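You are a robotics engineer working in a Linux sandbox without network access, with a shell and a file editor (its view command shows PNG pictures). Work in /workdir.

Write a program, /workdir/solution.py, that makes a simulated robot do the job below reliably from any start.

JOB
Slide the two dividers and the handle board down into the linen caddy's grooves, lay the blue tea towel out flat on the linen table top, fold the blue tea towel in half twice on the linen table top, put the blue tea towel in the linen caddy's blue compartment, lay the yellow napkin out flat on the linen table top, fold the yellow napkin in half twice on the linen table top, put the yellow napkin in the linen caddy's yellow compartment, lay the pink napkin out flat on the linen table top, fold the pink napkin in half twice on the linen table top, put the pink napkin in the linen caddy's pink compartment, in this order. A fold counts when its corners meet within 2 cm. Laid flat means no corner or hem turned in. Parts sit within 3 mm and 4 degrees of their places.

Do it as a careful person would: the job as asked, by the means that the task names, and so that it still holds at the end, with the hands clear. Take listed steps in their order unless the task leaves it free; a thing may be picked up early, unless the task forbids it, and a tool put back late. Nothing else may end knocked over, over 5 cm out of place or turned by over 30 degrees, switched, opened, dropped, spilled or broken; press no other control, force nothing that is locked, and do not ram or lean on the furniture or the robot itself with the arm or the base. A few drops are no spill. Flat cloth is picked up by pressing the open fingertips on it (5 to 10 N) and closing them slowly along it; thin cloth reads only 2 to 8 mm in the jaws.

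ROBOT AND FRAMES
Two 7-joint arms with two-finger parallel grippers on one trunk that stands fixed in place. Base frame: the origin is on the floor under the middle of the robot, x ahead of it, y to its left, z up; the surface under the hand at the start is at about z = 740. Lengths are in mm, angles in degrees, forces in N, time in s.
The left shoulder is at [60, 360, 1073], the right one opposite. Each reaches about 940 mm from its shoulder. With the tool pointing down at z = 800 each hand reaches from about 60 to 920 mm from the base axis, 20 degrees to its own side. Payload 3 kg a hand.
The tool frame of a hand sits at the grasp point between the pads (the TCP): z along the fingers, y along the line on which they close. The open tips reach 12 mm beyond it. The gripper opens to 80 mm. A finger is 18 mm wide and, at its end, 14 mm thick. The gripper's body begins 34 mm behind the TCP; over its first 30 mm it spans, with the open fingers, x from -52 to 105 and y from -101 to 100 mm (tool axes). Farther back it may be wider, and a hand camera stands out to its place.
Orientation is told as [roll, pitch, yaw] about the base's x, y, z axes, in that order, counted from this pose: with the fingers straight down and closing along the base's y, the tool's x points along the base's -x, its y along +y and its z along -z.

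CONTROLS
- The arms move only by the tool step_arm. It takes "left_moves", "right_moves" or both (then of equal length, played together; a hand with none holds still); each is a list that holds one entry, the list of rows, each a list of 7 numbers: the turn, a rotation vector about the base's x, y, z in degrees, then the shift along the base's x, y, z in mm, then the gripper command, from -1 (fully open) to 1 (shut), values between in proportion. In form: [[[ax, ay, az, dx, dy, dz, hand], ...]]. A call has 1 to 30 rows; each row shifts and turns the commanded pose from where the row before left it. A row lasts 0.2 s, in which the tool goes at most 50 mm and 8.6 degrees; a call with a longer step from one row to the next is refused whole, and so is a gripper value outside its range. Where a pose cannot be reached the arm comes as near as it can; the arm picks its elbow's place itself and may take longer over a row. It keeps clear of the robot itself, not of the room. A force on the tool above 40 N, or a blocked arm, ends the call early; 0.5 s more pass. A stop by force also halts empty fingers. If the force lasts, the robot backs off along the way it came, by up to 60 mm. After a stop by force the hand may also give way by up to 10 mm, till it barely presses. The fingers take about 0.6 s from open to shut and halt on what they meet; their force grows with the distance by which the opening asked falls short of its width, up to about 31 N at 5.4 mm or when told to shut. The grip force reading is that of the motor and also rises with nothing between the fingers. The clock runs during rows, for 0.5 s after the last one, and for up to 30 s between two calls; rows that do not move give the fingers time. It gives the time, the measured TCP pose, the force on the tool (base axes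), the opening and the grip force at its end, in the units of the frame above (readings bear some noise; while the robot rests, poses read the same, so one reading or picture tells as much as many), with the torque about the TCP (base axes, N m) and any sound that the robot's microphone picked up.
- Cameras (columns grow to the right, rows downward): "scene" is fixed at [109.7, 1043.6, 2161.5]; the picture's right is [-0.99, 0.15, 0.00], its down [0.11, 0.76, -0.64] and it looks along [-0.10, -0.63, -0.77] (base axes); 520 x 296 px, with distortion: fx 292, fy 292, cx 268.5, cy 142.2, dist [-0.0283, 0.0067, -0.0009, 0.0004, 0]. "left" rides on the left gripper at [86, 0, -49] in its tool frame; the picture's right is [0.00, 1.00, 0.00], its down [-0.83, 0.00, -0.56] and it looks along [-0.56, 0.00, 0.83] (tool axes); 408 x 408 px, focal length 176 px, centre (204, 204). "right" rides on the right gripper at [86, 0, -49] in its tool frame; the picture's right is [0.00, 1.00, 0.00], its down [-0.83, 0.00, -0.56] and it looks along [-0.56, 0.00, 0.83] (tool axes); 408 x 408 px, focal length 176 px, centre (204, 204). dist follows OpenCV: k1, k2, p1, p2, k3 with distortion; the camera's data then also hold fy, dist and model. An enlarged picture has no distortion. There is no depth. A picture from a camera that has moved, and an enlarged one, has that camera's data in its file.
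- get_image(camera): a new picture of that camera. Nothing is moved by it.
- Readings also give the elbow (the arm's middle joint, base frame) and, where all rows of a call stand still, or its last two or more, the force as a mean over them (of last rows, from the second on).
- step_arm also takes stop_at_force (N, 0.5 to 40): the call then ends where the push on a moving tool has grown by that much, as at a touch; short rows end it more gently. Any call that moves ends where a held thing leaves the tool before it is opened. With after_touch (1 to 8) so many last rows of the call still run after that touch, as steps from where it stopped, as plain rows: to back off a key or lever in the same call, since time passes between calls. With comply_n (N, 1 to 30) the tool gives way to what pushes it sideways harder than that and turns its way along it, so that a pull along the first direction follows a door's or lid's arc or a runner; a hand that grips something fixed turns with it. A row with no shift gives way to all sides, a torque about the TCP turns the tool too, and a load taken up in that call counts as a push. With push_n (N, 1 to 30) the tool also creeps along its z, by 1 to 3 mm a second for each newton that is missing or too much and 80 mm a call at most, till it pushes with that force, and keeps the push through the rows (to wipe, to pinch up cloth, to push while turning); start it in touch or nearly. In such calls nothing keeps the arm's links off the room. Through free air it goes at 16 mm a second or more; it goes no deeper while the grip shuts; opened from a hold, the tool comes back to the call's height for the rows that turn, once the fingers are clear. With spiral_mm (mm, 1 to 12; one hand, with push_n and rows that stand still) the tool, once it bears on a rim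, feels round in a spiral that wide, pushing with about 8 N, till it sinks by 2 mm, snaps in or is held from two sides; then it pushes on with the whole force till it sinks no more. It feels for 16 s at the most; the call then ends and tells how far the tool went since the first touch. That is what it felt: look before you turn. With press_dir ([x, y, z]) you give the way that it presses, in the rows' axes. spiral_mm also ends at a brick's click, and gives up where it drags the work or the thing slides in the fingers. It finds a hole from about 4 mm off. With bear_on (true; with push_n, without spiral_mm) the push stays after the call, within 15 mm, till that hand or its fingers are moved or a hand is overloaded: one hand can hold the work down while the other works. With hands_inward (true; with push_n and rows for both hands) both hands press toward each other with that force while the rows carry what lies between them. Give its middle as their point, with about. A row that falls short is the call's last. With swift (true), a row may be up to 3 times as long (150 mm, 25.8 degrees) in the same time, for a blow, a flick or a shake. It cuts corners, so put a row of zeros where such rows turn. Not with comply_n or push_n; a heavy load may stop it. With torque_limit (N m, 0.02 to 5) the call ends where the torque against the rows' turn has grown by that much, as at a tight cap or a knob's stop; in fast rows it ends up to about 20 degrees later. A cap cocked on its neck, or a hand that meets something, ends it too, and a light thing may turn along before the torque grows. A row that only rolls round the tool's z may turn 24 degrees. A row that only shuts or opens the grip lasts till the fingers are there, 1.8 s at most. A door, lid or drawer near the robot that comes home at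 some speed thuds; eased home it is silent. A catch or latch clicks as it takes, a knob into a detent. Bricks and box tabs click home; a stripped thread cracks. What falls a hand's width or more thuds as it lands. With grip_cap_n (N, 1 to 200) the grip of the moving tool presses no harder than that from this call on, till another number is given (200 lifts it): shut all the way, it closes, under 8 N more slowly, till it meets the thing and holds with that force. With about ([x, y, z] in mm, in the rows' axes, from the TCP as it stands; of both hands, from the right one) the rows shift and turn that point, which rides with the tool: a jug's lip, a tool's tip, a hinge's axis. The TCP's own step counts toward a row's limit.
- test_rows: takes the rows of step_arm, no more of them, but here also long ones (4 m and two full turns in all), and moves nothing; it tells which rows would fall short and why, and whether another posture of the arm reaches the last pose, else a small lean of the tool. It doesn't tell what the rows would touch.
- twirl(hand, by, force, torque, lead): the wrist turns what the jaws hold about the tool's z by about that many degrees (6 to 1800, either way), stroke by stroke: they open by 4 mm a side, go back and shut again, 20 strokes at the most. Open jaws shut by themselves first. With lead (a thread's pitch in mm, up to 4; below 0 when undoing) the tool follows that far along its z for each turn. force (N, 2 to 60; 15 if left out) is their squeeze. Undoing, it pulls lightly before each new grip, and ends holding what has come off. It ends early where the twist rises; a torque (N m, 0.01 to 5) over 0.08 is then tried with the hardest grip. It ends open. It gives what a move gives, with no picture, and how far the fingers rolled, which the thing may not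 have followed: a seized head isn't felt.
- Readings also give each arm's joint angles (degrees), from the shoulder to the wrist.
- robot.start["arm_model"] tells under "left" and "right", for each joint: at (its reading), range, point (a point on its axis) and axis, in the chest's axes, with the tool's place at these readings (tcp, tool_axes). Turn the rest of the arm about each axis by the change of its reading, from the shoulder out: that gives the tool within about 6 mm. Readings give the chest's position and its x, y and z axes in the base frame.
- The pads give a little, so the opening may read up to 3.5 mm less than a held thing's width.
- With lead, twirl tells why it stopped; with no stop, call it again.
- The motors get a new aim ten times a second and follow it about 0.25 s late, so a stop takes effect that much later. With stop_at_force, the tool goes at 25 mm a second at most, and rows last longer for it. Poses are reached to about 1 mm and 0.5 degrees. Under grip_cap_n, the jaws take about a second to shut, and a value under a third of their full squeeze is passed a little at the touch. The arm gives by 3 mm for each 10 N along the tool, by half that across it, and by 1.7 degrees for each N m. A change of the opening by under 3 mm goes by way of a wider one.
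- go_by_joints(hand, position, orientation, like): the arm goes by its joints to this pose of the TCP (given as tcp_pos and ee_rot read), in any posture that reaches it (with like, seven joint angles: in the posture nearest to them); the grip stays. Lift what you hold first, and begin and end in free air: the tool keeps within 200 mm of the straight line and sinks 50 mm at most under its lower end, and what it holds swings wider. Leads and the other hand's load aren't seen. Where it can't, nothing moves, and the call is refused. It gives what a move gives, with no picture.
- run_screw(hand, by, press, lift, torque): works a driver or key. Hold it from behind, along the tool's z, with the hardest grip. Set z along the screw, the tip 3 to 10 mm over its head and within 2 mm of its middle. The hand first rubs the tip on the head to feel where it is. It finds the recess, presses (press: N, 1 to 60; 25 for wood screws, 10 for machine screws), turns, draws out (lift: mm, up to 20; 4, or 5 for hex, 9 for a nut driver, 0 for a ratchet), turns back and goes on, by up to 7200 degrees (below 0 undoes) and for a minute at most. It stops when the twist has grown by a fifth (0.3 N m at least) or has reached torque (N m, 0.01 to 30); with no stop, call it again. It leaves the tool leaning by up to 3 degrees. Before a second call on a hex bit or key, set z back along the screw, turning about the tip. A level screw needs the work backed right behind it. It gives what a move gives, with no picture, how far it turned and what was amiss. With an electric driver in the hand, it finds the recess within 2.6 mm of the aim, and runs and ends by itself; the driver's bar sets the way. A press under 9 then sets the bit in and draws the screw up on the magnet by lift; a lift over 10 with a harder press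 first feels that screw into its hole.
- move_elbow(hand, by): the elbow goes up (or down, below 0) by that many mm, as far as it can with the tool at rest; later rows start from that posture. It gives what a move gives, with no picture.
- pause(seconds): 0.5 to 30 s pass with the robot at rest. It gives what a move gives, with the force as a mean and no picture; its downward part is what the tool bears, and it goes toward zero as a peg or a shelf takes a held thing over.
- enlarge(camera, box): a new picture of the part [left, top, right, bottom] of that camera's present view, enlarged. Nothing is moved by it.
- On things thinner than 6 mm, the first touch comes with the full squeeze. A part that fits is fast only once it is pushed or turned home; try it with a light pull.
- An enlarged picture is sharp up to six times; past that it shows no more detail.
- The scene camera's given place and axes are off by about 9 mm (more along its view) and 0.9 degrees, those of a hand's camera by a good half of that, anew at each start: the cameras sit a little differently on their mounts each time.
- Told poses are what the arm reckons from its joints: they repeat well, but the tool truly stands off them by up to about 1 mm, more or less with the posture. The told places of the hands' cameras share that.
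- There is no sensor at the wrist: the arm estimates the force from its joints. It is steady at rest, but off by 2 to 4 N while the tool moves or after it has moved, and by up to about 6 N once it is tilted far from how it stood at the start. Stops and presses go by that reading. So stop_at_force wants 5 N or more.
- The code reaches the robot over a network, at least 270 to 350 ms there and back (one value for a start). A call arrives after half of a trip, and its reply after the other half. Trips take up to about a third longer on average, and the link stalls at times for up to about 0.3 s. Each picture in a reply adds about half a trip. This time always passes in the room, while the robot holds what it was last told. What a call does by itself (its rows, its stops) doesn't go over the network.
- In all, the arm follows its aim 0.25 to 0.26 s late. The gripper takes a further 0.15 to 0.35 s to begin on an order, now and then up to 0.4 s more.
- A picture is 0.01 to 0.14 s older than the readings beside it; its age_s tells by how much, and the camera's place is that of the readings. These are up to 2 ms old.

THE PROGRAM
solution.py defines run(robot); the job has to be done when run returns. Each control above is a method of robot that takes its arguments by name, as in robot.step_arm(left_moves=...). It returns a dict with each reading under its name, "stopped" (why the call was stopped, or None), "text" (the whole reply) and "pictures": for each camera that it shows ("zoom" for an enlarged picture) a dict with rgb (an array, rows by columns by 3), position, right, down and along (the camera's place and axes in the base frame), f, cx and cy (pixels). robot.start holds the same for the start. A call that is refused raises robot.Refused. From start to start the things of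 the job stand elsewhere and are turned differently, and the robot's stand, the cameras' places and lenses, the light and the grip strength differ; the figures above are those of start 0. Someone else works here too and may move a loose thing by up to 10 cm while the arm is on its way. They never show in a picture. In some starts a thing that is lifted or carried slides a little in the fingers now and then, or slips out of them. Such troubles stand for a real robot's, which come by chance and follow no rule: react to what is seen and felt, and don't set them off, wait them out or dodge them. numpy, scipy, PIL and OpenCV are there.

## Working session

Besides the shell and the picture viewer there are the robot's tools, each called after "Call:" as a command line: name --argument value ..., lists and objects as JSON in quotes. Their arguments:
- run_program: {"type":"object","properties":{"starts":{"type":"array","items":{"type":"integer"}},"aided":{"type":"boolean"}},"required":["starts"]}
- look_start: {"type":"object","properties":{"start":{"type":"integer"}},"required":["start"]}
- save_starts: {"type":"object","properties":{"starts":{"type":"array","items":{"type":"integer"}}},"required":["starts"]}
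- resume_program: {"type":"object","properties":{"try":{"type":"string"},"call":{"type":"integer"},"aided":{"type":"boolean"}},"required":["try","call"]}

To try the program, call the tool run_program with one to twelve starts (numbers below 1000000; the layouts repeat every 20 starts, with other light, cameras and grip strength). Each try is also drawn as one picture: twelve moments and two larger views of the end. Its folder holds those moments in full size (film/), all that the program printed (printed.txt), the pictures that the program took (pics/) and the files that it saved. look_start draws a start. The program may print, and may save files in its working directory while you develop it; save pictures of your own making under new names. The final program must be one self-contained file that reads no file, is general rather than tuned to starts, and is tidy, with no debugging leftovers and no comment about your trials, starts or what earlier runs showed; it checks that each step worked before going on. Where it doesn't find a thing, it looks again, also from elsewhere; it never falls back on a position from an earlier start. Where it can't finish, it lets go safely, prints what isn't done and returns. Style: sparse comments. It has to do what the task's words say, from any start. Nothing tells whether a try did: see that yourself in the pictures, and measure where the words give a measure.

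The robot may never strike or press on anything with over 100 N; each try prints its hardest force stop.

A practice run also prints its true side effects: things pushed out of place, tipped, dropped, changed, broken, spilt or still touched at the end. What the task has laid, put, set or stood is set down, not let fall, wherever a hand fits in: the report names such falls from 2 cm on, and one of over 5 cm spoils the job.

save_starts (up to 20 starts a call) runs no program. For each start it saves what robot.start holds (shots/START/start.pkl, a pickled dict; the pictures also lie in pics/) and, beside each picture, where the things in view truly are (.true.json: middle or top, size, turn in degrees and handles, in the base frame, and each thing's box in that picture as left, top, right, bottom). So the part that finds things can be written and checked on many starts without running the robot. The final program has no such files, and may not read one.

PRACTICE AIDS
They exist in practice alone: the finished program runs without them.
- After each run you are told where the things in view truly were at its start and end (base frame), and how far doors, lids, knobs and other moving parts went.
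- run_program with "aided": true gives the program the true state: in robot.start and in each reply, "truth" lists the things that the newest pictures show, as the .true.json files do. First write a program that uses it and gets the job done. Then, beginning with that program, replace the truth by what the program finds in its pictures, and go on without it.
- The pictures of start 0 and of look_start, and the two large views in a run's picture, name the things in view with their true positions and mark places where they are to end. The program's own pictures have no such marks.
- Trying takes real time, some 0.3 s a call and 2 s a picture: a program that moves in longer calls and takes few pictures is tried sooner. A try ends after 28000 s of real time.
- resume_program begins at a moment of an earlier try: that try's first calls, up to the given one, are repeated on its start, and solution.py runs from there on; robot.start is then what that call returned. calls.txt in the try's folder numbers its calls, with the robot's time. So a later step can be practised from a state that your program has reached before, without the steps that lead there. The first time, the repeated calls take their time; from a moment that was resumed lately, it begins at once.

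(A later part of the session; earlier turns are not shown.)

```bash
cd /workdir; cat src/a_core.py src/b_view.py
```

```text
"""Fit the linen caddy's boards, then lay out, fold and stow the three cloths."""
from collections import namedtuple

import cv2
import numpy as np
from scipy.optimize import least_squares
from scipy.spatial.transform import Rotation

TABLE = 740.0
TIP = 12.0
DOWN = TABLE + TIP + 2
CLEAR = TABLE + 120
HANDS = ('left', 'right')
SIDE = {'left': 1, 'right': -1}
OTHER = {'left': 'right', 'right': 'left'}
CAMERA_AT = np.array([86.0, 0.0, -49.0])
CAMERA_AXES = np.array([[0, 1, 0], [-0.827, 0, -0.562], [-0.562, 0, 0.827]]).T
SHUT = 0.0
SQUARE_ON = {h: np.array([0.0, 0.0, -90 * SIDE[h]]) for h in HANDS}

# A way point: position, (roll, pitch, yaw) and opening; None keeps the last value.
Way = namedtuple('Way', 'at turn opening', defaults=(None, None, None))


class Failed(Exception):
    """A step could not be done."""


def vec(*values):
    return np.array(values, float)


def norm(v):
    return float(np.linalg.norm(v))


def unit(v):
    return np.asarray(v, float) / max(norm(v), 1e-9)


def heading(v):
    return float(np.degrees(np.arctan2(v[1], v[0])))


def along(angle):
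    return vec(np.cos(np.radians(angle)), np.sin(np.radians(angle)))


def wrap(angle, middle=0.0, period=360.0):
    return middle + (angle - middle + period / 2) % period - period / 2


def tool_axes(turn):
    return Rotation.from_euler('xyz', turn, degrees=True).as_matrix() @ np.diag([-1.0, 1.0, -1.0])


def closing_along(hand, angle):
    """The upright orientation, camera outboard, whose fingers close along this heading."""
    return vec(0, 0, wrap(angle + 90, -80 * SIDE[hand], 180))


def leaning(turn, towards, angle):
    """This orientation with the fingers tipped towards a level direction."""
    tip = Rotation.from_rotvec(np.cross((0, 0, -1), (*towards[:2], 0)) * angle, degrees=True)
    roll, pitch, yaw = (tip * Rotation.from_euler('xyz', turn, degrees=True)).as_euler('xyz', degrees=True)
    return vec(roll, pitch, wrap(yaw, turn[2]))


def across(v):
    return vec(-v[1], v[0])


class Arms:
    """Moves the two hands through way points and keeps their latest readings."""

    def __init__(self, robot):
        self.robot = robot
        self.now = dict(robot.start)
        self.opening = {h: self.width(h) if self.width(h) > 10 else SHUT for h in HANDS}

    def at(self, hand):
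        return np.array(self.now[hand + '_tcp_pos'], float)

    def turn(self, hand):
        roll, pitch, yaw = self.now[hand + '_ee_rot']
        return vec(roll, pitch, wrap(yaw, -60 * SIDE[hand]))

    def force(self, hand):
        return np.array(self.now[hand + '_force'], float)

    def width(self, hand):
        return float(self.now[hand + '_gripper_width'])

    def rows(self, ways, step, least, swing=7.5):
        pose = {h: (self.at(h), self.turn(h)) for h in ways}
        opening = dict(self.opening)
        rows = {h: [] for h in ways}
        for points in zip(*ways.values()):
            legs, count = {}, least
            for hand, point in zip(ways, points):
                at, turn = pose[hand]
                to = at if point.at is None else np.array(point.at, float)
                to_turn = turn if point.turn is None else np.array(point.turn, float)
                if point.opening is not None:
                    opening[hand] = point.opening
                legs[hand] = (to - at, turn, to_turn - turn)
                pose[hand] = (to, to_turn)
                count = max(count, norm(to - at) / step, norm(to_turn - turn) / swing)
            count = int(np.ceil(count))
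            for hand, (shift, turn, change) in legs.items():
                for i in range(count):
                    a, b = (tool_axes(turn + change * k / count) for k in (i, i + 1))
                    spin = Rotation.from_matrix(b @ a.T).as_rotvec(degrees=True)
                    grip = np.clip(1 - opening[hand] / 40, -1, 1)
                    rows[hand].append([float(v) for v in (*spin, *(shift / count), grip)])
        return rows, opening

    def follow(self, ways, step=45.0, least=1, rest=0, **options):
        """Runs the way points; gives why the move ended early or fell short, else None."""
        rows, self.opening = self.rows(ways, step, least)
        for hand in rows:
            rows[hand] += [[0.0] * 6 + rows[hand][-1][6:]] * rest
        trouble = None
        for i in range(0, len(rows[hand]), 30):
            moves = {h + '_moves': [rows[h][i:i + 30]] for h in rows}
            reply = self.robot.step_arm(**moves, **options)
            self.now.update(reply)
            if reply['stopped']:
                return reply['stopped']
            if 'out of reach' in reply['text']:
                trouble = 'out of reach'
        return trouble

    def can(self, ways, step=1e6, swing=30.0):
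        rows, _ = self.rows(ways, step, 1, swing)
        return 'fall short' not in self.robot.test_rows(**{h + '_moves': [rows[h][:30]] for h in rows})['text']

    def move(self, ways, **options):
        return self.follow({h: [way] for h, way in ways.items()}, **options)

    def rise(self, height=CLEAR):
        low = [h for h in HANDS if self.at(h)[2] < height - 10]
        if low:
            self.move({h: Way((*self.at(h)[:2], height)) for h in low})

    def make_room(self, hand, y):
        """The way point that keeps this hand out of the way of the other one at y."""
        aside = SIDE[hand] * max(330, SIDE[hand] * y + 420)
        if SIDE[hand] * (self.at(hand)[1] - aside) > -10 and self.at(hand)[2] > 1000:
            return Way()
        return Way((420, aside, 1080), SQUARE_ON[hand], 80)

    def travel(self, ways):
        """Moves through free air; a hand without a way point makes room."""
        self.rise()
        hand, way = next(iter(ways.items()))
        return self.move({OTHER[hand]: self.make_room(OTHER[hand], way.at[1]), **ways})

    def off(self, hand, way):
        """How far the hand is from a way point, a degree counting as 2 mm."""
        twist = Rotation.from_matrix(tool_axes(way.turn) @ tool_axes(self.turn(hand)).T).magnitude()
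        return norm(way.at - self.at(hand)) + 2 * np.degrees(twist)

    def unwind(self, hand):
        """Takes an empty hand's arm back to the posture it began in."""
        start = self.robot.start
        self.rise(TABLE + 300)
        try:
            self.now.update(self.robot.go_by_joints(hand=hand, position=start[hand + '_tcp_pos'],
                                                    orientation=start[hand + '_ee_rot'], like=start[hand + '_joint angles']))
        except self.robot.Refused:
            pass

    def poise(self, hand, flare=70.0):
        """Swings the elbow of an empty hand outwards, where it is out of the other arm's way."""
        model, at, turn = self.robot.start['arm_model'][hand], self.at(hand), self.turn(hand)
        chest, shoulder = np.array(self.now['chest position']), np.array(model['point'][0])
        outward = raised(across(unit((at - chest - shoulder)[:2])), 0) * SIDE[hand]
        if abs((self.now[hand + '_elbow'] - chest - shoulder) @ outward - flare) < 45:
            return

        def misfit(angles):
            points = np.array([model['point'][3], model['tcp']], float)
            axes = np.array(model['tool_axes']).T
            for k in range(6, -1, -1):
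                spin = Rotation.from_rotvec(np.multiply(model['axis'][k], angles[k] - model['at'][k]), degrees=True)
                moved = slice(int(k > 2), None)
                points[moved] = spin.apply(points[moved] - model['point'][k]) + model['point'][k]
                axes = spin.as_matrix() @ axes
            return np.r_[points[1] + chest - at, 100 * (axes - tool_axes(turn)).ravel(),
                         0.3 * ((points[0] - shoulder) @ outward - flare), 0.02 * angles[[2, 4]]]

        low, high = np.transpose(model['range'])
        guess = np.clip(np.add(model['at'], [0] * 6 + [SIDE[hand] * turn[2]]), low + 6, high - 6)
        like = least_squares(misfit, guess, bounds=(low + 5, high - 5)).x
        try:
            self.now.update(self.robot.go_by_joints(hand=hand, position=at.tolist(), like=like.tolist(),
                                                    orientation=self.now[hand + '_ee_rot']))
        except self.robot.Refused:
            pass

    def settle(self, hand, way, within):
        """Repeats a move till the hand is this near to it."""
        for _ in range(6):
            if self.off(hand, way) < within:
                return
            self.move({hand: way})

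    def shift(self, hands, by, **options):
        return self.move({h: Way(self.at(h) + by) for h in hands}, **options)

    def grip(self, hands, opening, **options):
        return self.move({h: Way(opening=opening) for h in hands}, **options)

    def press(self, hands, force):
        for _ in range(3):
            self.move({h: Way() for h in hands}, least=4, push_n=force)
            if all(self.force(h)[2] > force - 2.5 for h in hands):
                return


class View:
    """A picture with its camera's pose, corrected by the mount's measured error."""

    def __init__(self, picture, mount=np.zeros(6)):
        self.rgb = picture.get('rgb')
        self.f, self.centre = float(picture['f']), vec(picture['cx'], picture['cy'])
        self.told = (np.array(picture['position'], float),
                     np.array([picture['right'], picture['down'], picture['along']], float).T)
        self.correct(mount)

    def correct(self, mount):
        position, axes = self.told
        self.position = position + axes @ mount[:3]
        self.axes = axes @ Rotation.from_rotvec(mount[3:], degrees=True).as_matrix()

    def pixel(self, points):
        local = (np.asarray(points, float) - self.position) @ self.axes
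        return self.centre + self.f * local[..., :2] / np.maximum(local[..., 2:], 1e-3)

    def ray(self, pixels):
        flat = (np.asarray(pixels, float) - self.centre) / self.f
        return np.concatenate([flat, np.ones_like(flat[..., :1])], -1) @ self.axes.T

    def ground(self, pixels, z):
        ray = self.ray(pixels)
        return self.position + ray * (z - self.position[2]) / ray[..., 2:]

    def depth(self, points):
        return (np.asarray(points, float) - self.position) @ self.axes[:, 2]

    def past_fingers(self):
        """Which pixels the hand's own fingers cannot cover."""
        rows = (np.arange(len(self.rgb)) - self.centre[1]) / self.f < 0.3
        return np.repeat(rows[:, None], self.rgb.shape[1], 1)


def sample(image, pixels):
    """The picture's values at these pixels; NaN outside it."""
    pixels = (pixels - 0.5).astype(np.float32)
    return cv2.remap(image.astype(np.float32), pixels[..., 0], pixels[..., 1], cv2.INTER_LINEAR,
                     borderMode=cv2.BORDER_CONSTANT, borderValue=(np.nan,) * 3)


class Plan:
    """A view mapped onto a level plane: rows run along x, columns along y."""

    def __init__(self, view, low, high, z, cell=1):
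        self.low = np.array(low, float)
        x, y = np.meshgrid(np.arange(low[0], high[0], cell), np.arange(low[1], high[1], cell), indexing='ij')
        self.xy = np.stack([x, y], -1)
        self.rgb = sample(view.rgb, view.pixel(np.dstack([self.xy, np.full(x.shape, z)])))
        self.seen = np.isfinite(self.rgb).all(-1)
        self.rgb = np.nan_to_num(self.rgb)

    def outline(self, mask):
        contours = cv2.findContours(mask.astype(np.uint8), cv2.RETR_EXTERNAL, cv2.CHAIN_APPROX_NONE)[0]
        return max(contours, key=cv2.contourArea)[:, 0, ::-1] + self.low if contours else None


def chroma(rgb, blur=1.2):
    logs = np.log(cv2.GaussianBlur(rgb.astype(np.float32), (0, 0), blur) + 4)
    return np.stack([logs[..., 0] - logs[..., 1], logs[..., 2] - logs[..., 1]], -1)


def ramp(values, zero, one):
    return np.clip((values - zero) / (one - zero), 0, 1)


def commonest(tints):
    """The densest tint among these."""
    counts, u, v = np.histogram2d(*tints.T, 100, [[-1, 1], [-1, 1]])
    i, j = np.unravel_index(cv2.GaussianBlur(counts, (0, 0), 1.5).argmax(), counts.shape)
    return vec(u[i] + 0.01, v[j] + 0.01)


def rim_marks(view, corners, level, reach):
    """Where the level drops across a convex body's outline: two corners and a pixel for each mark."""
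    if view.depth(corners).min() < 10:
        return np.empty((0, 5))
    pixels = view.pixel(corners)
    hull = cv2.convexHull(pixels.astype(np.float32), returnPoints=False)[:, 0]
    offsets = np.linspace(-reach, reach, 41)
    marks = []
    for i, j in zip(hull, np.roll(hull, -1)):
        count = int(np.clip(norm(corners[j] - corners[i]) / 5, 6, 30))
        points = corners[i] + np.linspace(0.1, 0.9, count)[:, None] * (corners[j] - corners[i])
        outward = -across(unit(pixels[j] - pixels[i])) * view.f / view.depth(points)[:, None]
        profiles = sample(level, view.pixel(points)[:, None] + outward[:, None] * offsets[:, None])
        for pixel, out, profile in zip(view.pixel(points), outward, profiles):
            drop = profile[:-4] - profile[4:]
            k = int(np.argmax(drop))
            if np.isfinite(drop).all() and 0 < k < len(drop) - 1 and profile[:k + 1].max() - profile[k + 4:].min() > 0.45:
                weights = np.maximum(drop - 0.6 * drop[k], 0) * (np.abs(np.arange(len(drop)) - k) < 9)
                marks.append((i, j, *(pixel + out * (weights @ offsets[2:-2]) / weights.sum()), 1 / norm(out)))
    return np.array(marks).reshape(-1, 5)


def rim_gaps(view, corners, marks):
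    """How far each mark lies off the outline, in mm."""
    pixels = view.pixel(corners)
    first, second = pixels[marks[:, 0].astype(int)], pixels[marks[:, 1].astype(int)]
    way, to = second - first, marks[:, 2:4] - first
    return (way[:, 1] * to[:, 0] - way[:, 0] * to[:, 1]) / np.linalg.norm(way, axis=1) * marks[:, 4]


def fit_outlines(start, doubt, scene, reaches):
    """Adjusts the parameters until scene(parameters), a list of (view, corners, level), fits the pictures.

    Gives the parameters and the number of marks that agree with them."""
    start = found = np.array(start, float)
    for reach in reaches:
        marks = [rim_marks(*item, reach) for item in scene(found)]

        def misfit(values):
            gaps = [rim_gaps(view, corners, m) for (view, corners, _), m in zip(scene(values), marks)]
            return np.concatenate(gaps + [(values - start) / doubt * 0.3])

        found = least_squares(misfit, found, loss='soft_l1', f_scale=reach / 12, x_scale=doubt, max_nfev=40).x
    return found, int((np.abs(misfit(found)[:-len(found)]) < 0.8).sum())


def cloth_mask(plan, colour, wood):
    """Where the plan shows this cloth; tints are taken against the table's."""
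    tint = chroma(plan.rgb) - wood
    near = plan.seen & (np.linalg.norm(tint, axis=-1) < 0.15)
    if near.sum() > 2000:
        tint -= np.median(tint[near], 0)
    u, v = np.moveaxis(tint, -1, 0)
    if colour == 'yellow':
        core, rim = v + 1.3 * u < -0.36, v + 1.3 * u < -0.23
    elif colour == 'pink':
        core, rim = (v + 1.3 * u > 0.45) & (u > 0.08), (v + 1.3 * u > 0.3) & (u > -0.02)
    else:
        core, rim = (v - u > 0.85) & (v + u > -0.25), (v - u > 0.38) & (u < -0.12)
    core = cv2.morphologyEx((core & plan.seen).astype(np.uint8), cv2.MORPH_OPEN, np.ones((3, 3)))
    reach = cv2.dilate(core, cv2.getStructuringElement(cv2.MORPH_ELLIPSE, (25, 25)))
    mask = cv2.morphologyEx((rim & plan.seen & (reach > 0)).astype(np.uint8), cv2.MORPH_CLOSE, np.ones((3, 3)))
    return cv2.morphologyEx(mask, cv2.MORPH_OPEN, np.ones((3, 3)))


Corner = namedtuple('Corner', 'at inward quality index arms ends')


class Shape:
    """A cloth's outline on the table, with the points of it that look like corners."""

    def __init__(self, outline):
        closed = np.vstack([outline, outline[:1]]).astype(float)
        if cv2.contourArea(closed.astype(np.float32), True) < 0:
            closed = closed[::-1]
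        closed[:-1] = sum(np.roll(closed[:-1], k, 0) for k in range(-2, 3)) / 5
        closed[-1] = closed[0]
        length = np.r_[0, np.cumsum(np.linalg.norm(np.diff(closed, axis=0), axis=1))]
        self.points = np.stack([np.interp(np.arange(0, length[-1]), length, c) for c in closed.T], -1)
        self.contour = self.points.astype(np.float32)
        moments = cv2.moments(self.contour)
        self.area = moments['m00']
        self.middle = vec(moments['m10'], moments['m01']) / max(self.area, 1)
        self.corners = self.find_corners()

    def stretch(self, start, sense, first, last):
        return self.points[(start + sense * np.arange(first, last)) % len(self.points)]

    def depth(self, point):
        return cv2.pointPolygonTest(self.contour, (float(point[0]), float(point[1])), True)

    def straight_end(self, start, sense):
        """How far the outline runs straight from here."""
        best = 20
        for count in range(25, min(450, len(self.points) // 2), 5):
            run = self.stretch(start, sense, 3, count)
            way = unit(run[-1] - run[0])
            if np.abs((run - run[0]) @ vec(-way[1], way[0])).max() > 4 + 0.012 * count:
                break
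            best = count
        return (start + sense * best) % len(self.points)

    def find_corners(self):
        back = self.points - np.roll(self.points, 14, 0)
        ahead = np.roll(self.points, -14, 0) - self.points
        bend = np.degrees(np.arctan2(back[:, 0] * ahead[:, 1] - back[:, 1] * ahead[:, 0], (back * ahead).sum(1)))
        peak = np.max([np.roll(bend, k) for k in range(-12, 13)], 0)
        corners = []
        for i in np.flatnonzero((bend > 30) & (bend >= peak)):
            arms, anchors, rough = [], [], 0.0
            for sense in (1, -1):
                run = self.stretch(i, sense, 5, 36)
                _, spread, axes = np.linalg.svd(run - run.mean(0))
                arms.append(axes[0] * np.sign(axes[0] @ (run[-1] - run[0])))
                anchors.append(run.mean(0))
                rough = max(rough, spread[1] / np.sqrt(len(run)))
            angle = np.degrees(np.arccos(np.clip(arms[0] @ arms[1], -1, 1)))
            tip = self.points[i]
            blunt = 10.0
            if 25 < angle < 155:
                t = np.linalg.solve(np.array([arms[0], -arms[1]]).T, anchors[1] - anchors[0])
                blunt = norm(anchors[0] + t[0] * arms[0] - tip)
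                if blunt < 6:
                    tip = anchors[0] + t[0] * arms[0]
            quality = np.exp(-((angle - 90) / 18) ** 2 - (rough / 1.8) ** 2 - (blunt / 7) ** 2)
            ends = [self.straight_end(i, sense) for sense in (1, -1)]
            corners.append(Corner(tip, unit(arms[0] + arms[1]), float(quality), i, arms, ends))
        return corners


class Eyes:
    """Takes pictures with the hands' cameras."""

    def __init__(self, robot, arms):
        self.robot, self.arms = robot, arms
        self.mount = {h: np.zeros(6) for h in HANDS}
        self.wood = {}

    def go(self, hand, camera, turn):
        """Takes the hand's camera to this place."""
        way = Way(np.array(camera, float) - tool_axes(turn) @ CAMERA_AT, turn, 80)
        self.arms.travel({hand: way})
        if self.arms.off(hand, way) > 70:
            self.arms.unwind(hand)
            self.arms.travel({hand: way})

    def aim(self, hand, camera, points, yaw):
        """A close-up of these points from this place."""
        sight = unit(np.mean(points, 0) - camera)
        self.go(hand, camera, leaning(vec(0, 15, yaw), unit(sight[:2]), np.degrees(np.arccos(-sight[2]))))
        return self.close_up(hand, points)

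    def whole(self, hand):
        return View(self.robot.get_image(camera=hand)['pictures'][hand], self.mount[hand])

    def close_up(self, hand, points):
        """An enlarged picture that just holds these points."""
        axes = tool_axes(self.arms.turn(hand))
        right, down, ahead = (axes @ CAMERA_AXES).T
        guess = View(dict(position=self.arms.at(hand) + axes @ CAMERA_AT, right=right, down=down,
                          along=ahead, f=176, cx=204, cy=204), self.mount[hand])
        pixels = np.clip(guess.pixel(points), 0, 408)
        low, high = pixels.min(0), pixels.max(0)
        half = np.clip((high - low).max() / 2, 34, 204)
        middle = np.clip((low + high) / 2, half, 408 - half)
        box = [float(v) for v in (*(middle - half), *(middle + half))]
        return View(self.robot.enlarge(camera=hand, box=box)['pictures']['zoom'], self.mount[hand])

    def plan(self, hand, low, high, z=TABLE + 2):
        box = [(x, y, z) for x in (low[0], high[0]) for y in (low[1], high[1])]
        return Plan(self.close_up(hand, box), low, high, z)
```

```bash
cd /workdir; sed -n 1,420p src/d_cloth.py
```

```text
Cloth = namedtuple('Cloth', 'name colour long short')
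CLOTHS = (Cloth('blue tea towel', 'blue', 393.0, 258.0),
          Cloth('yellow napkin', 'yellow', 251.0, 251.0),
          Cloth('pink napkin', 'pink', 251.0, 251.0))
Grasp = namedtuple('Grasp', 'score ends whole side')
Oblong = namedtuple('Oblong', 'middle facing depth width corners')
HOLDER = vec(55, 70)
NEAREST = 245.0
PINCH = 40.0
OVERHANG = 25.0
OVERVIEW = vec(200, 255)


def pair(middle, line, gap, z, out=0.0, back=0.0, opening=None):
    """Way points for both hands back to back on a line, leaning apart and leaning back."""
    ways = {}
    for hand in HANDS:
        outward = along(line) * SIDE[hand]
        turn = leaning(leaning(SQUARE_ON[hand] + (0, 0, line - 90), -outward, out), along(line + 90), back)
        ways[hand] = Way(raised(middle + outward * gap / 2, z), turn, opening)
    return ways


def chain(*stops):
    return {hand: [stop[hand] for stop in stops] for hand in stops[0]}


def backed(grips, by):
    return {hand: way._replace(at=way.at - tool_axes(way.turn)[:, 2] * by) for hand, way in grips.items()}


def clearance(grips):
    """How near the middle lines of the two hands' bodies and cameras come to each other."""
    spine = np.r_[np.linspace((0, -101, -50), (0, 101, -50), 15), np.linspace((0, 0, -50), (95, 0, -50), 7)]
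    left, right = (way.at + spine @ tool_axes(way.turn).T for way in grips.values())
    return np.linalg.norm(left[:, None] - right, axis=-1).min()


def skim_length(hang):
    """How far the hands go while they lay hanging cloth down: its hem must trail before it takes weight."""
    return 130 + (hang - 49) / 0.8


def fingertips(spots, x, z, lean, opening=None):
    """Way points with the fingers tipped forwards and the end of the rear pad at this x and height."""
    ways = {}
    for hand, y in spots.items():
        turn = leaning(SQUARE_ON[hand], vec(1, 0), lean)
        _, closing, fingers = tool_axes(turn).T
        ways[hand] = Way(vec(x, y, TABLE + z) - TIP * fingers + closing * np.sign(closing[0]) * (opening or 0) / 2, turn, opening)
    return ways


def oblong(shape):
    """The rectangle that an outline follows; its depth lies in the direction that faces away from the robot."""
    box = cv2.boxPoints(cv2.minAreaRect(shape.contour)).astype(float)
    box = box[np.argsort([heading(p - box.mean(0)) for p in box])]
    lines = []
    for a, b in zip(box, np.roll(box, -1, 0)):
        way = unit(b - a)
        on, off = (shape.points - a) @ way, (shape.points - a) @ across(way)
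        near = shape.points[(on > 12) & (on < norm(b - a) - 12) & (np.abs(off) < 30)]
        line = cv2.fitLine(near.astype(np.float32), cv2.DIST_HUBER, 0, 0.01, 0.01).ravel() if len(near) > 20 else np.r_[way, a]
        lines.append((line[2:], line[:2]))
    corners = np.array([p + u * np.linalg.lstsq(np.array([u, -v]).T, q - p, rcond=None)[0][0]
                        for (p, u), (q, v) in zip(np.roll(lines, 1, 0), lines)], float)
    corners = min((np.roll(corners, k, 0) for k in range(4)), key=lambda c: abs(heading(c[1] + c[2] - c[0] - c[3])))
    deep, wide = (SQUARE.T @ corners) / 2
    return Oblong(corners.mean(0), heading(deep - across(wide)), norm(deep), norm(wide), corners)


class Linen:
    """Lays out, folds and stows one cloth."""

    def __init__(self, cloth, arms, eyes, table, fixtures):
        self.cloth, self.arms, self.eyes, self.table, self.fixtures = cloth, arms, eyes, table, fixtures
        self.diagonal = np.hypot(cloth.long, cloth.short)
        self.random = np.random.default_rng(0)
        self.lane = self.left = self.place = self.plan = self.wood = self.room = None
        self.tail, self.missed = vec(0, 0), []

    def obstacles(self):
        grid = np.stack(np.meshgrid(*(np.linspace(-half - 6, half + 6, 25) for half in HOLDER)), -1).reshape(-1, 2)
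        return np.concatenate([self.fixtures(), raised(placed(self.table.holder, grid), TABLE + 17)])

    def glance(self, middle, half):
        """Takes a picture of this part of the table from above."""
        middle = vec(max(middle[0], self.table.front - 12 + half[0]), middle[1])
        hand = 'left' if middle[1] > 40 else 'right'
        camera = (min(middle[0], 700), middle[1] + 20 * SIDE[hand], TABLE + np.clip(1.85 * max(half), 300, 470))
        self.eyes.go(hand, camera, SQUARE_ON[hand] + (0, 12, 0))
        self.plan, self.wood = self.eyes.plan(hand, middle - half, middle + half), self.eyes.wood[hand]

    def outline(self, cloth):
        """The outline of a cloth in the last picture, or None."""
        x, y = np.moveaxis(self.plan.xy, -1, 0)
        outline = self.plan.outline(cloth_mask(self.plan, cloth.colour, self.wood) & (x > self.table.front) & (y > self.table.right))
        return Shape(outline) if outline is not None and cv2.contourArea(outline.astype(np.float32)) > 3000 else None

    def choose_lane(self):
        """Clears a lane between the caddy and the other cloths, as near the robot's middle as it can be."""
        table, half = self.table, self.cloth.long / 2
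        needed = table.right + self.cloth.long + 50
        for attempt in range(4):
            self.glance((table.front + 260, table.right + 560), vec(280, 255))
            others = [shape for shape in map(self.outline, CLOTHS[CLOTHS.index(self.cloth) + 1:]) if shape]
            near = [(point, shape) for shape in others for point in shape.points if point[0] < table.back - 20]
            point, shape = min(near, key=lambda item: item[0][1], default=((0, table.right + 780), None))
            if point[1] > needed or attempt == 3:
                break
            self.shove(point + unit(shape.middle - point) * 40, needed - point[1] + 30)
        self.left, own = point[1], self.outline(self.cloth)
        self.lane = max(table.right + half + 25, min(self.left - half - 20, max(0, table.right + half + 70)))
        self.place = vec(table.front + 170, self.lane) if own is None or own.middle[1] < self.lane + 180 else own.middle

    def shove(self, spot, by):
        """Presses on a cloth that lies in the way and slides it to the left."""
        grip = {'left': Way(raised(spot, DOWN + 3), SQUARE_ON['left'], 30)}
        self.arms.travel(backed(grip, 110))
        if self.reachable(grip):
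            self.touch_down(grip, 6)
            self.arms.shift(grip, (0, by, 0), step=15, push_n=6)
        self.arms.rise()

    def look(self, half=OVERVIEW):
        """The cloth's outline, looking elsewhere when it is not where it was left."""
        table = self.table
        elsewhere = [vec(table.front + x, table.right + y) for x in (190, 420) for y in (220, 600)]
        for middle in (self.place, *elsewhere):
            for _ in range(3):
                self.glance(middle, half)
                shape, half = self.outline(self.cloth), np.maximum(half, OVERVIEW) + (25, 0)
                if shape is None:
                    break
                low, high = shape.points.min(0), shape.points.max(0)
                middle = (low + high) / 2
                if (low > self.plan.xy[3, 3]).all() and (high < self.plan.xy[-4, -4]).all():
                    break
            if shape is not None:
                self.place = shape.middle
                self.map_room(shape)
                return shape
        raise Failed(f'the {self.cloth.name} is not to be seen')

    def map_room(self, shape):
        """How far inside the cloth each point lies, where a fingertip can reach the table."""
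        free = cv2.fillPoly(np.zeros(self.plan.seen.shape, np.uint8), [np.int32(shape.points - self.plan.low)[:, ::-1]], 1)
        holder = placed(self.table.holder, SQUARE * (HOLDER + 18))
        cv2.fillPoly(free, [np.int32(holder - self.plan.low)[:, ::-1]], 0)
        free[self.plan.xy[..., 1] < self.table.right + 18] = 0
        self.room = cv2.distanceTransform(free, cv2.DIST_L2, 5) - cv2.distanceTransform(1 - free, cv2.DIST_L2, 5)

    def bite(self, target, closing, swings):
        """The pinch nearest to a point with both fingertips on the cloth: its cost, place and swing."""
        steps = np.arange(-72, 73, 2.0)
        spots = target + np.stack(np.meshgrid(steps, steps), -1)
        base = np.linalg.norm(spots - target, axis=-1) + 10 * np.maximum(NEAREST - spots[..., 0], 0)
        for miss in self.missed:
            base += 2 * np.maximum(14 - np.linalg.norm(spots - miss, axis=-1), 0)

        def room(points):
            return np.nan_to_num(sample(self.room, (points - self.plan.low + 0.5)[..., ::-1]), nan=-50)

        bites = []
        for swing in swings:
            tip = along(closing + swing) * PINCH / 2
            lack = 11 - np.min([room(spots + tip), room(spots - tip), room(spots) - 7], 0)
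            cost = base + 0.2 * abs(swing) + 5 * np.maximum(lack, 0)
            bites.append((cost.min(), spots[np.unravel_index(cost.argmin(), cost.shape)], swing))
        return min(bites, key=lambda bite: bite[0])

    def holds(self, hands=HANDS):
        return all(self.arms.width(hand) > 0.8 for hand in hands)

    def reachable(self, grips, *then):
        obstacles = self.obstacles()
        if any(touches(obstacles, way, way.opening) for way in grips.values()):
            return False
        return self.arms.can(chain(backed(grips, 110), grips, *then), 50, 8.5)

    def stand_off(self):
        """Takes the empty hands up and apart."""
        arms = self.arms
        low = {hand: Way(arms.at(hand), arms.turn(hand)) for hand in HANDS if arms.at(hand)[2] < CLEAR - 20}
        if low:
            arms.move(backed(low, 100))
        gap = arms.at('left') - arms.at('right')
        if norm(gap) < 220:
            arms.move({hand: Way(arms.at(hand) + SIDE[hand] * (unit(gap) * 40 + (0, 80, 0)) + (0, 0, 30)) for hand in HANDS})

    def touch_down(self, grips, force=7):
        """Presses the open fingertips on the cloth; true if they got there."""
        arms = self.arms
        for stop in (backed(grips, 110), backed(grips, 28)):
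            if arms.move(stop) and any(arms.off(hand, stop[hand]) > 12 for hand in grips):
                return False
            if any(arms.off(hand, stop[hand]) > 4 for hand in grips):
                arms.move(stop)
        arms.move(backed(grips, 1.5), step=5, stop_at_force=10)
        arms.press(grips, force)
        return all(arms.at(hand)[2] < DOWN + 12 for hand in grips)

    def gather(self, hands):
        """Draws the pressed fingertips together along the cloth."""
        arms = self.arms
        for _ in range(3):
            widths = {hand: arms.width(hand) for hand in hands}
            count = int(max(widths.values()) / 10)
            ladders = {hand: np.linspace(width, min(width, 9), count + 1)[1:] for hand, width in widths.items()}
            if not count or not arms.follow({h: [Way(opening=w) for w in ladders[h]] for h in hands}, push_n=7, rest=2):
                break
        arms.follow({hand: [Way(arms.at(hand) + (0, 0, 3)), Way(opening=SHUT)] for hand in hands})
        if max(arms.width(hand) for hand in hands) > 6:
            arms.grip(hands, SHUT, rest=2)

    def pinch(self, grips):
        """Gathers the cloth between the fingers; true if all these hands hold it."""
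        arms = self.arms
        if self.touch_down(grips):
            self.gather(grips)
            if self.holds(grips):
                self.missed = []
                return True
        self.missed += [way.at[:2] for hand, way in grips.items() if not 0.8 < arms.width(hand) < 12]
        arms.grip(grips, PINCH, rest=1)
        self.stand_off()
        return False

    def let_go(self, hands, onward=(0, 0)):
        self.arms.grip(hands, 26, rest=1)
        self.arms.shift(hands, (*onward, 45), step=15)
        self.arms.rise()

    def put_down(self):
        """Lowers whatever the hands still hold onto the middle of the lane and lets go."""
        arms, middle = self.arms, vec(self.table.front + 170, self.lane)
        arms.rise(TABLE + 200)
        gap = np.clip(norm(arms.at('left') - arms.at('right')), 130, 0.8 * self.cloth.long)
        arms.follow(chain(*[pair(middle, 90, gap, TABLE + z, 8) for z in (self.cloth.short, 40)]), step=25)
        self.let_go(HANDS)
        self.place, self.tail = middle, vec(0, 0)

    def tighten(self, most):
        """Draws the hands apart till the cloth between them is taut; gives their distance."""
        arms = self.arms
        spare = (most - (arms.at('left') - arms.at('right'))[1]) / 2
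        taut = arms.move({h: Way(arms.at(h) + (0, SIDE[h] * spare, 0)) for h in HANDS}, step=12, stop_at_force=6)
        return (arms.at('left') - arms.at('right'))[1] - (6 if taut else 0)

    def sweep(self, gap, track):
        """Way points for both hands side by side, from (x, y, height, lean) points."""
        return chain(*[pair(vec(x, y), 90, gap, TABLE + z, 0, lean) for x, y, z, lean in track])

    def grain(self, start, end, inward):
        """1 where the stripes run along this edge, -1 where they run across it."""
        grey = cv2.GaussianBlur(self.plan.rgb[..., 0], (0, 0), 1.2)
        points = np.linspace(start, end, 40)[3:-3, None] + inward * np.arange(12, 40, 2)[:, None]
        i, j = np.clip((points - self.plan.low).astype(int), 0, np.array(grey.shape) - 1).reshape(-1, 2).T
        slope = np.stack(np.gradient(grey), -1)[i, j]
        over, on = ((slope @ inward) ** 2).sum(), ((slope @ across(inward)) ** 2).sum()
        return (over - on) / (over + on + 1e-6)

    def rating(self, shape, corner):
        """How likely a corner of the outline is a free corner of the cloth; those that hung lowest are."""
        behind = (shape.points @ self.tail).max() - corner.at @ self.tail
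        misses = sum(norm(corner.at - miss) < 60 for miss in self.missed)
        quality = corner.quality if corner.at[0] > self.table.front + 8 else -0.1
        return (0.15 + quality) * (0.3 + 0.7 * np.exp(-behind / 130)) * 0.5 ** misses

    def edge_grasps(self, shape, corner, sense):
        """Ways to hold a corner and the straight edge that leaves it in this sense, each with its promise."""
        cloth, end = self.cloth, shape.points[corner.ends[sense < 0]]
        partners = [c.at for c in shape.corners if c is not corner and norm(c.at - end) < 30 and c.quality > 0.15]
        end = partners[0] if partners else end
        length, way = norm(end - corner.at), unit(end - corner.at)
        lengthwise = cloth.long == cloth.short or self.grain(corner.at, end, across(way) * sense) > -0.2
        side = cloth.long if lengthwise else cloth.short
        missing = side - length
        if lengthwise and -25 < missing < 50:
            # A shortfall is a hem turned in at one end, which only opens if the fingers keep off it.
            inset = 0 if partners and missing < 12 else max(missing, 10) + 14
            hung_lower = (corner.at - end) @ self.tail > 100
            yield 2.0 if inset else 3.0, (corner.at + way * inset * (not hung_lower), end - way * inset), True
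        for spare in (30, 70, 120):
            reach = min(length, side) - spare
            promise = 1.4 * reach / side if not lengthwise else (0.3 + 0.9 * reach / side) * (0.6 if partners else 1)
            yield promise, (corner.at, corner.at + way * reach), False

    def grasps(self, shape):
        """Pairs of points to lift the cloth by: a corner with one of its edges, or else two corners."""
        found = []
        for corner in shape.corners:
            rating = self.rating(shape, corner)
            for sense in (1, -1):
                found += [Grasp(rating * promise, ends, whole, 1) for promise, ends, whole in self.edge_grasps(shape, corner, sense)]
            for other in shape.corners:
                promise = 0.25 + 0.25 * norm(other.at - corner.at) / self.cloth.long
                found.append(Grasp(min(rating, self.rating(shape, other)) * promise, (corner.at, other.at), False, 0))
        return [grasp for grasp in found if norm(np.subtract(*grasp.ends)) > 130]

    def hoist(self, grips, x, z):
        """Way points that lift two pinched points and turn the line between them across the lane."""
        left, right = (grips[hand].at[:2] for hand in HANDS)
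        middle, line, gap = (left + right) / 2, wrap(heading(left - right), 90), norm(left - right) - 8
        stops = [{hand: Way(raised(way.at, TABLE + 90), way.turn) for hand, way in grips.items()}]
        for part in (1 / 3, 2 / 3, 1):
            stops.append(pair(middle + (vec(x, self.lane) - middle) * part, line + (90 - line) * part, gap,
                              TABLE + 90 + (z - 90) * min(1, 1.5 * part), abs(line - 90) * (1 - part) / 5))
        return stops

    def stance(self, grasp):
        """Grips for both hands on these two points, or None if they cannot get there."""
        ends = sorted(grasp.ends, key=lambda end: -end[1])
        for left, right in (ends, ends[::-1]):
            line = wrap(heading(left - right), 90)
            swings = [s for s in ((0,) if grasp.whole else (0, 30, -30, 60, -60)) if abs(line + s - 90) < 108]
            if abs(line - 90) > 108:
                continue
            bites = {hand: self.bite(end, line + 90, swings) for hand, end in zip(HANDS, (left, right))}
            if max(bite[0] for bite in bites.values()) > (55 if grasp.whole else 90):
                continue
            for out in (-3, 10, 18):
                grips = {hand: pair(spot, line + swing, 0, DOWN, out, 0, PINCH)[hand] for hand, (_, spot, swing) in bites.items()}
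                roomy = clearance(grips) > np.interp(abs(line - 90), (40, 80), (110, 170))
                if roomy and self.reachable(grips, *self.hoist(grips, self.table.front + 120, 300)):
                    return grips
        return None

    def spread(self, grips):
        """Stretches the held edge and draws the cloth over the table's front edge onto the table."""
        arms, table, cloth, top = self.arms, self.table, self.cloth, 10 + 0.85 * self.diagonal
        arms.follow(chain(*self.hoist(grips, table.front + 90, top)))
        gap = self.tighten(self.diagonal) if self.holds() else 0
        if not self.holds():
            return self.put_down()
        gap, y, far = min(gap, 2 * (self.lane - table.right - 35)), self.lane, table.back - 30
        if gap < cloth.long - 110 and cloth.long > 300:
            far, beside = table.front + 360, self.lane - table.holder[1]
            y = table.holder[1] + np.copysign(max(abs(beside), 45), beside)
        for near, lean, low in ((table.front - 30, 25, 0.6 * cloth.short), (table.front - 22, 45, 0.6 * cloth.short), (NEAREST, 25, top - 60)):
            ways = self.sweep(gap, [(near, y, top, lean), (near, y, low, lean), (near + 140, y, max(90, low - 70), 25), (far, y, 38, 8)])
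            if arms.can(ways):
                break
        arms.follow(ways, step=38)
        self.let_go(HANDS, (10, 0))
        self.place = vec((table.front + far) / 2 + 20, y)

    def smooth(self, grips):
        """Lays the cloth down towards the robot, lets the held hem hang out, and draws it back."""
        arms, table, cloth, y = self.arms, self.table, self.cloth, self.lane
        hang, far, near = cloth.short - 15, table.back - 20, max(NEAREST, table.front - 10)
        arms.follow(chain(*self.hoist(grips, far, hang + 15)), step=35, rest=2)
        gap = self.tighten(cloth.long) if self.holds() else 0
        if not self.holds():
            return self.put_down()
        track = [(far - 15, y, hang, 0), (far - 80, y, hang - 32, 0), (near + 48, y, 55, 10), (near, y, 38, 15)]
        arms.follow(self.sweep(gap, track), step=24)
        arms.grip(HANDS, 50, rest=3)
        arms.rise()
        hem = near + cloth.short - 64
        if self.touch_down(pair(vec(hem - 45, y), 90, cloth.long - 80, DOWN, -3, 0, 20), 6):
            arms.shift(HANDS, (table.front + 295 - hem, 0, 0), step=15, push_n=6)
        arms.rise()
        self.place = vec(table.front + 170, y)

    def trail(self, shape):
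        """Lifts the cloth by one corner and draws it out along the lane."""
        arms, table = self.arms, self.table
        corners = sorted(shape.corners, key=lambda c: -self.rating(shape, c) * self.random.uniform(0.7, 1))
        inner = [(shape.middle + (point - shape.middle) * 0.6, heading(point - shape.middle)) for point in shape.points[::40]]
        for target, closing in [(c.at, heading(c.inward)) for c in corners] + inner:
            cost, spot, swing = self.bite(target, closing, (0, 30, -30, 60, -60))
            for hand in sorted(HANDS, key=lambda h: -SIDE[h] * spot[1]) if cost < 80 else ():
                side, other = SIDE[hand], OTHER[hand]
                grip = Way(raised(spot, DOWN), closing_along(hand, closing + swing), PINCH + 4)
                first, last = np.clip(self.lane + side * self.diagonal * vec(0.5, -0.47), table.right + 45, self.left - 45)
                aside = arms.make_room(other, -side * max(-side * last, -side * spot[1]))
                arms.move({other: aside})
                if not self.reachable({hand: grip}):
                    continue
                if self.pinch({hand: grip}):
                    x, top = table.front + 150, TABLE + self.diagonal
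                    arms.follow({hand: [Way(raised(spot, TABLE + 0.6 * self.diagonal)), Way((x, first, top), SQUARE_ON[hand]),
                                        Way((x, first - side * 110, top - 70)), Way((x, last, TABLE + 40))]}, step=40)
                    self.let_go([hand])
                    self.place, self.tail = vec(x, self.lane), vec(0, side)
                return
        for hand in HANDS:
            arms.unwind(hand)

    def turn_out(self, shape, corner):
        """Opens a turned-in corner: one fingertip pins the cloth while the other strokes outwards over the crease."""
        arms = self.arms
        crease = shape.points[np.linalg.norm(shape.points - corner, axis=1).argmin()]
        depth = norm(crease - corner)
        outward = unit(unit(corner - shape.middle) + (corner - crease) / 12)
        pin, stroke = crease - outward * (depth + 22), min(78, 1.6 * depth + 30)
        for hand in sorted(HANDS, key=lambda h: -SIDE[h] * corner[1]):
            grip = {hand: Way(raised(pin, DOWN - 1), closing_along(hand, heading(outward)), 4)}
            arms.travel(backed(grip, 110))
            if self.reachable(grip, {hand: Way(grip[hand].at + raised(outward, 0) * stroke / 2)}):
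                if self.touch_down(grip, TUNE['iron']):
                    at = arms.at(hand)
                    arms.follow({hand: [Way(at + raised(outward, 0) * (w - 4) / 2, None, w) for w in np.arange(10, stroke, 6)]}, rest=2)
                return arms.rise()

    def is_flat(self, shape):
        frame, cloth = oblong(shape), self.cloth
        sides = np.linalg.norm(frame.corners - np.roll(frame.corners, -1, 0), axis=1)
        return (np.abs(sides - (cloth.short, cloth.long) * 2).max() < 9 and shape.area > 0.95 * cloth.long * cloth.short
                and min(shape.depth(corner) for corner in frame.corners) > -7
                and abs(frame.facing) < 20 and norm(frame.middle - (self.table.front + 170, self.lane)) < 70)

    def ears(self, shape):
        """How deeply each corner of a nearly spread cloth is turned in, for those that are."""
        if shape.area < 0.8 * self.cloth.long * self.cloth.short:
            return {}
        return {k: -shape.depth(corner) for k, corner in enumerate(oblong(shape).corners) if -55 < shape.depth(corner) <= -7}
```

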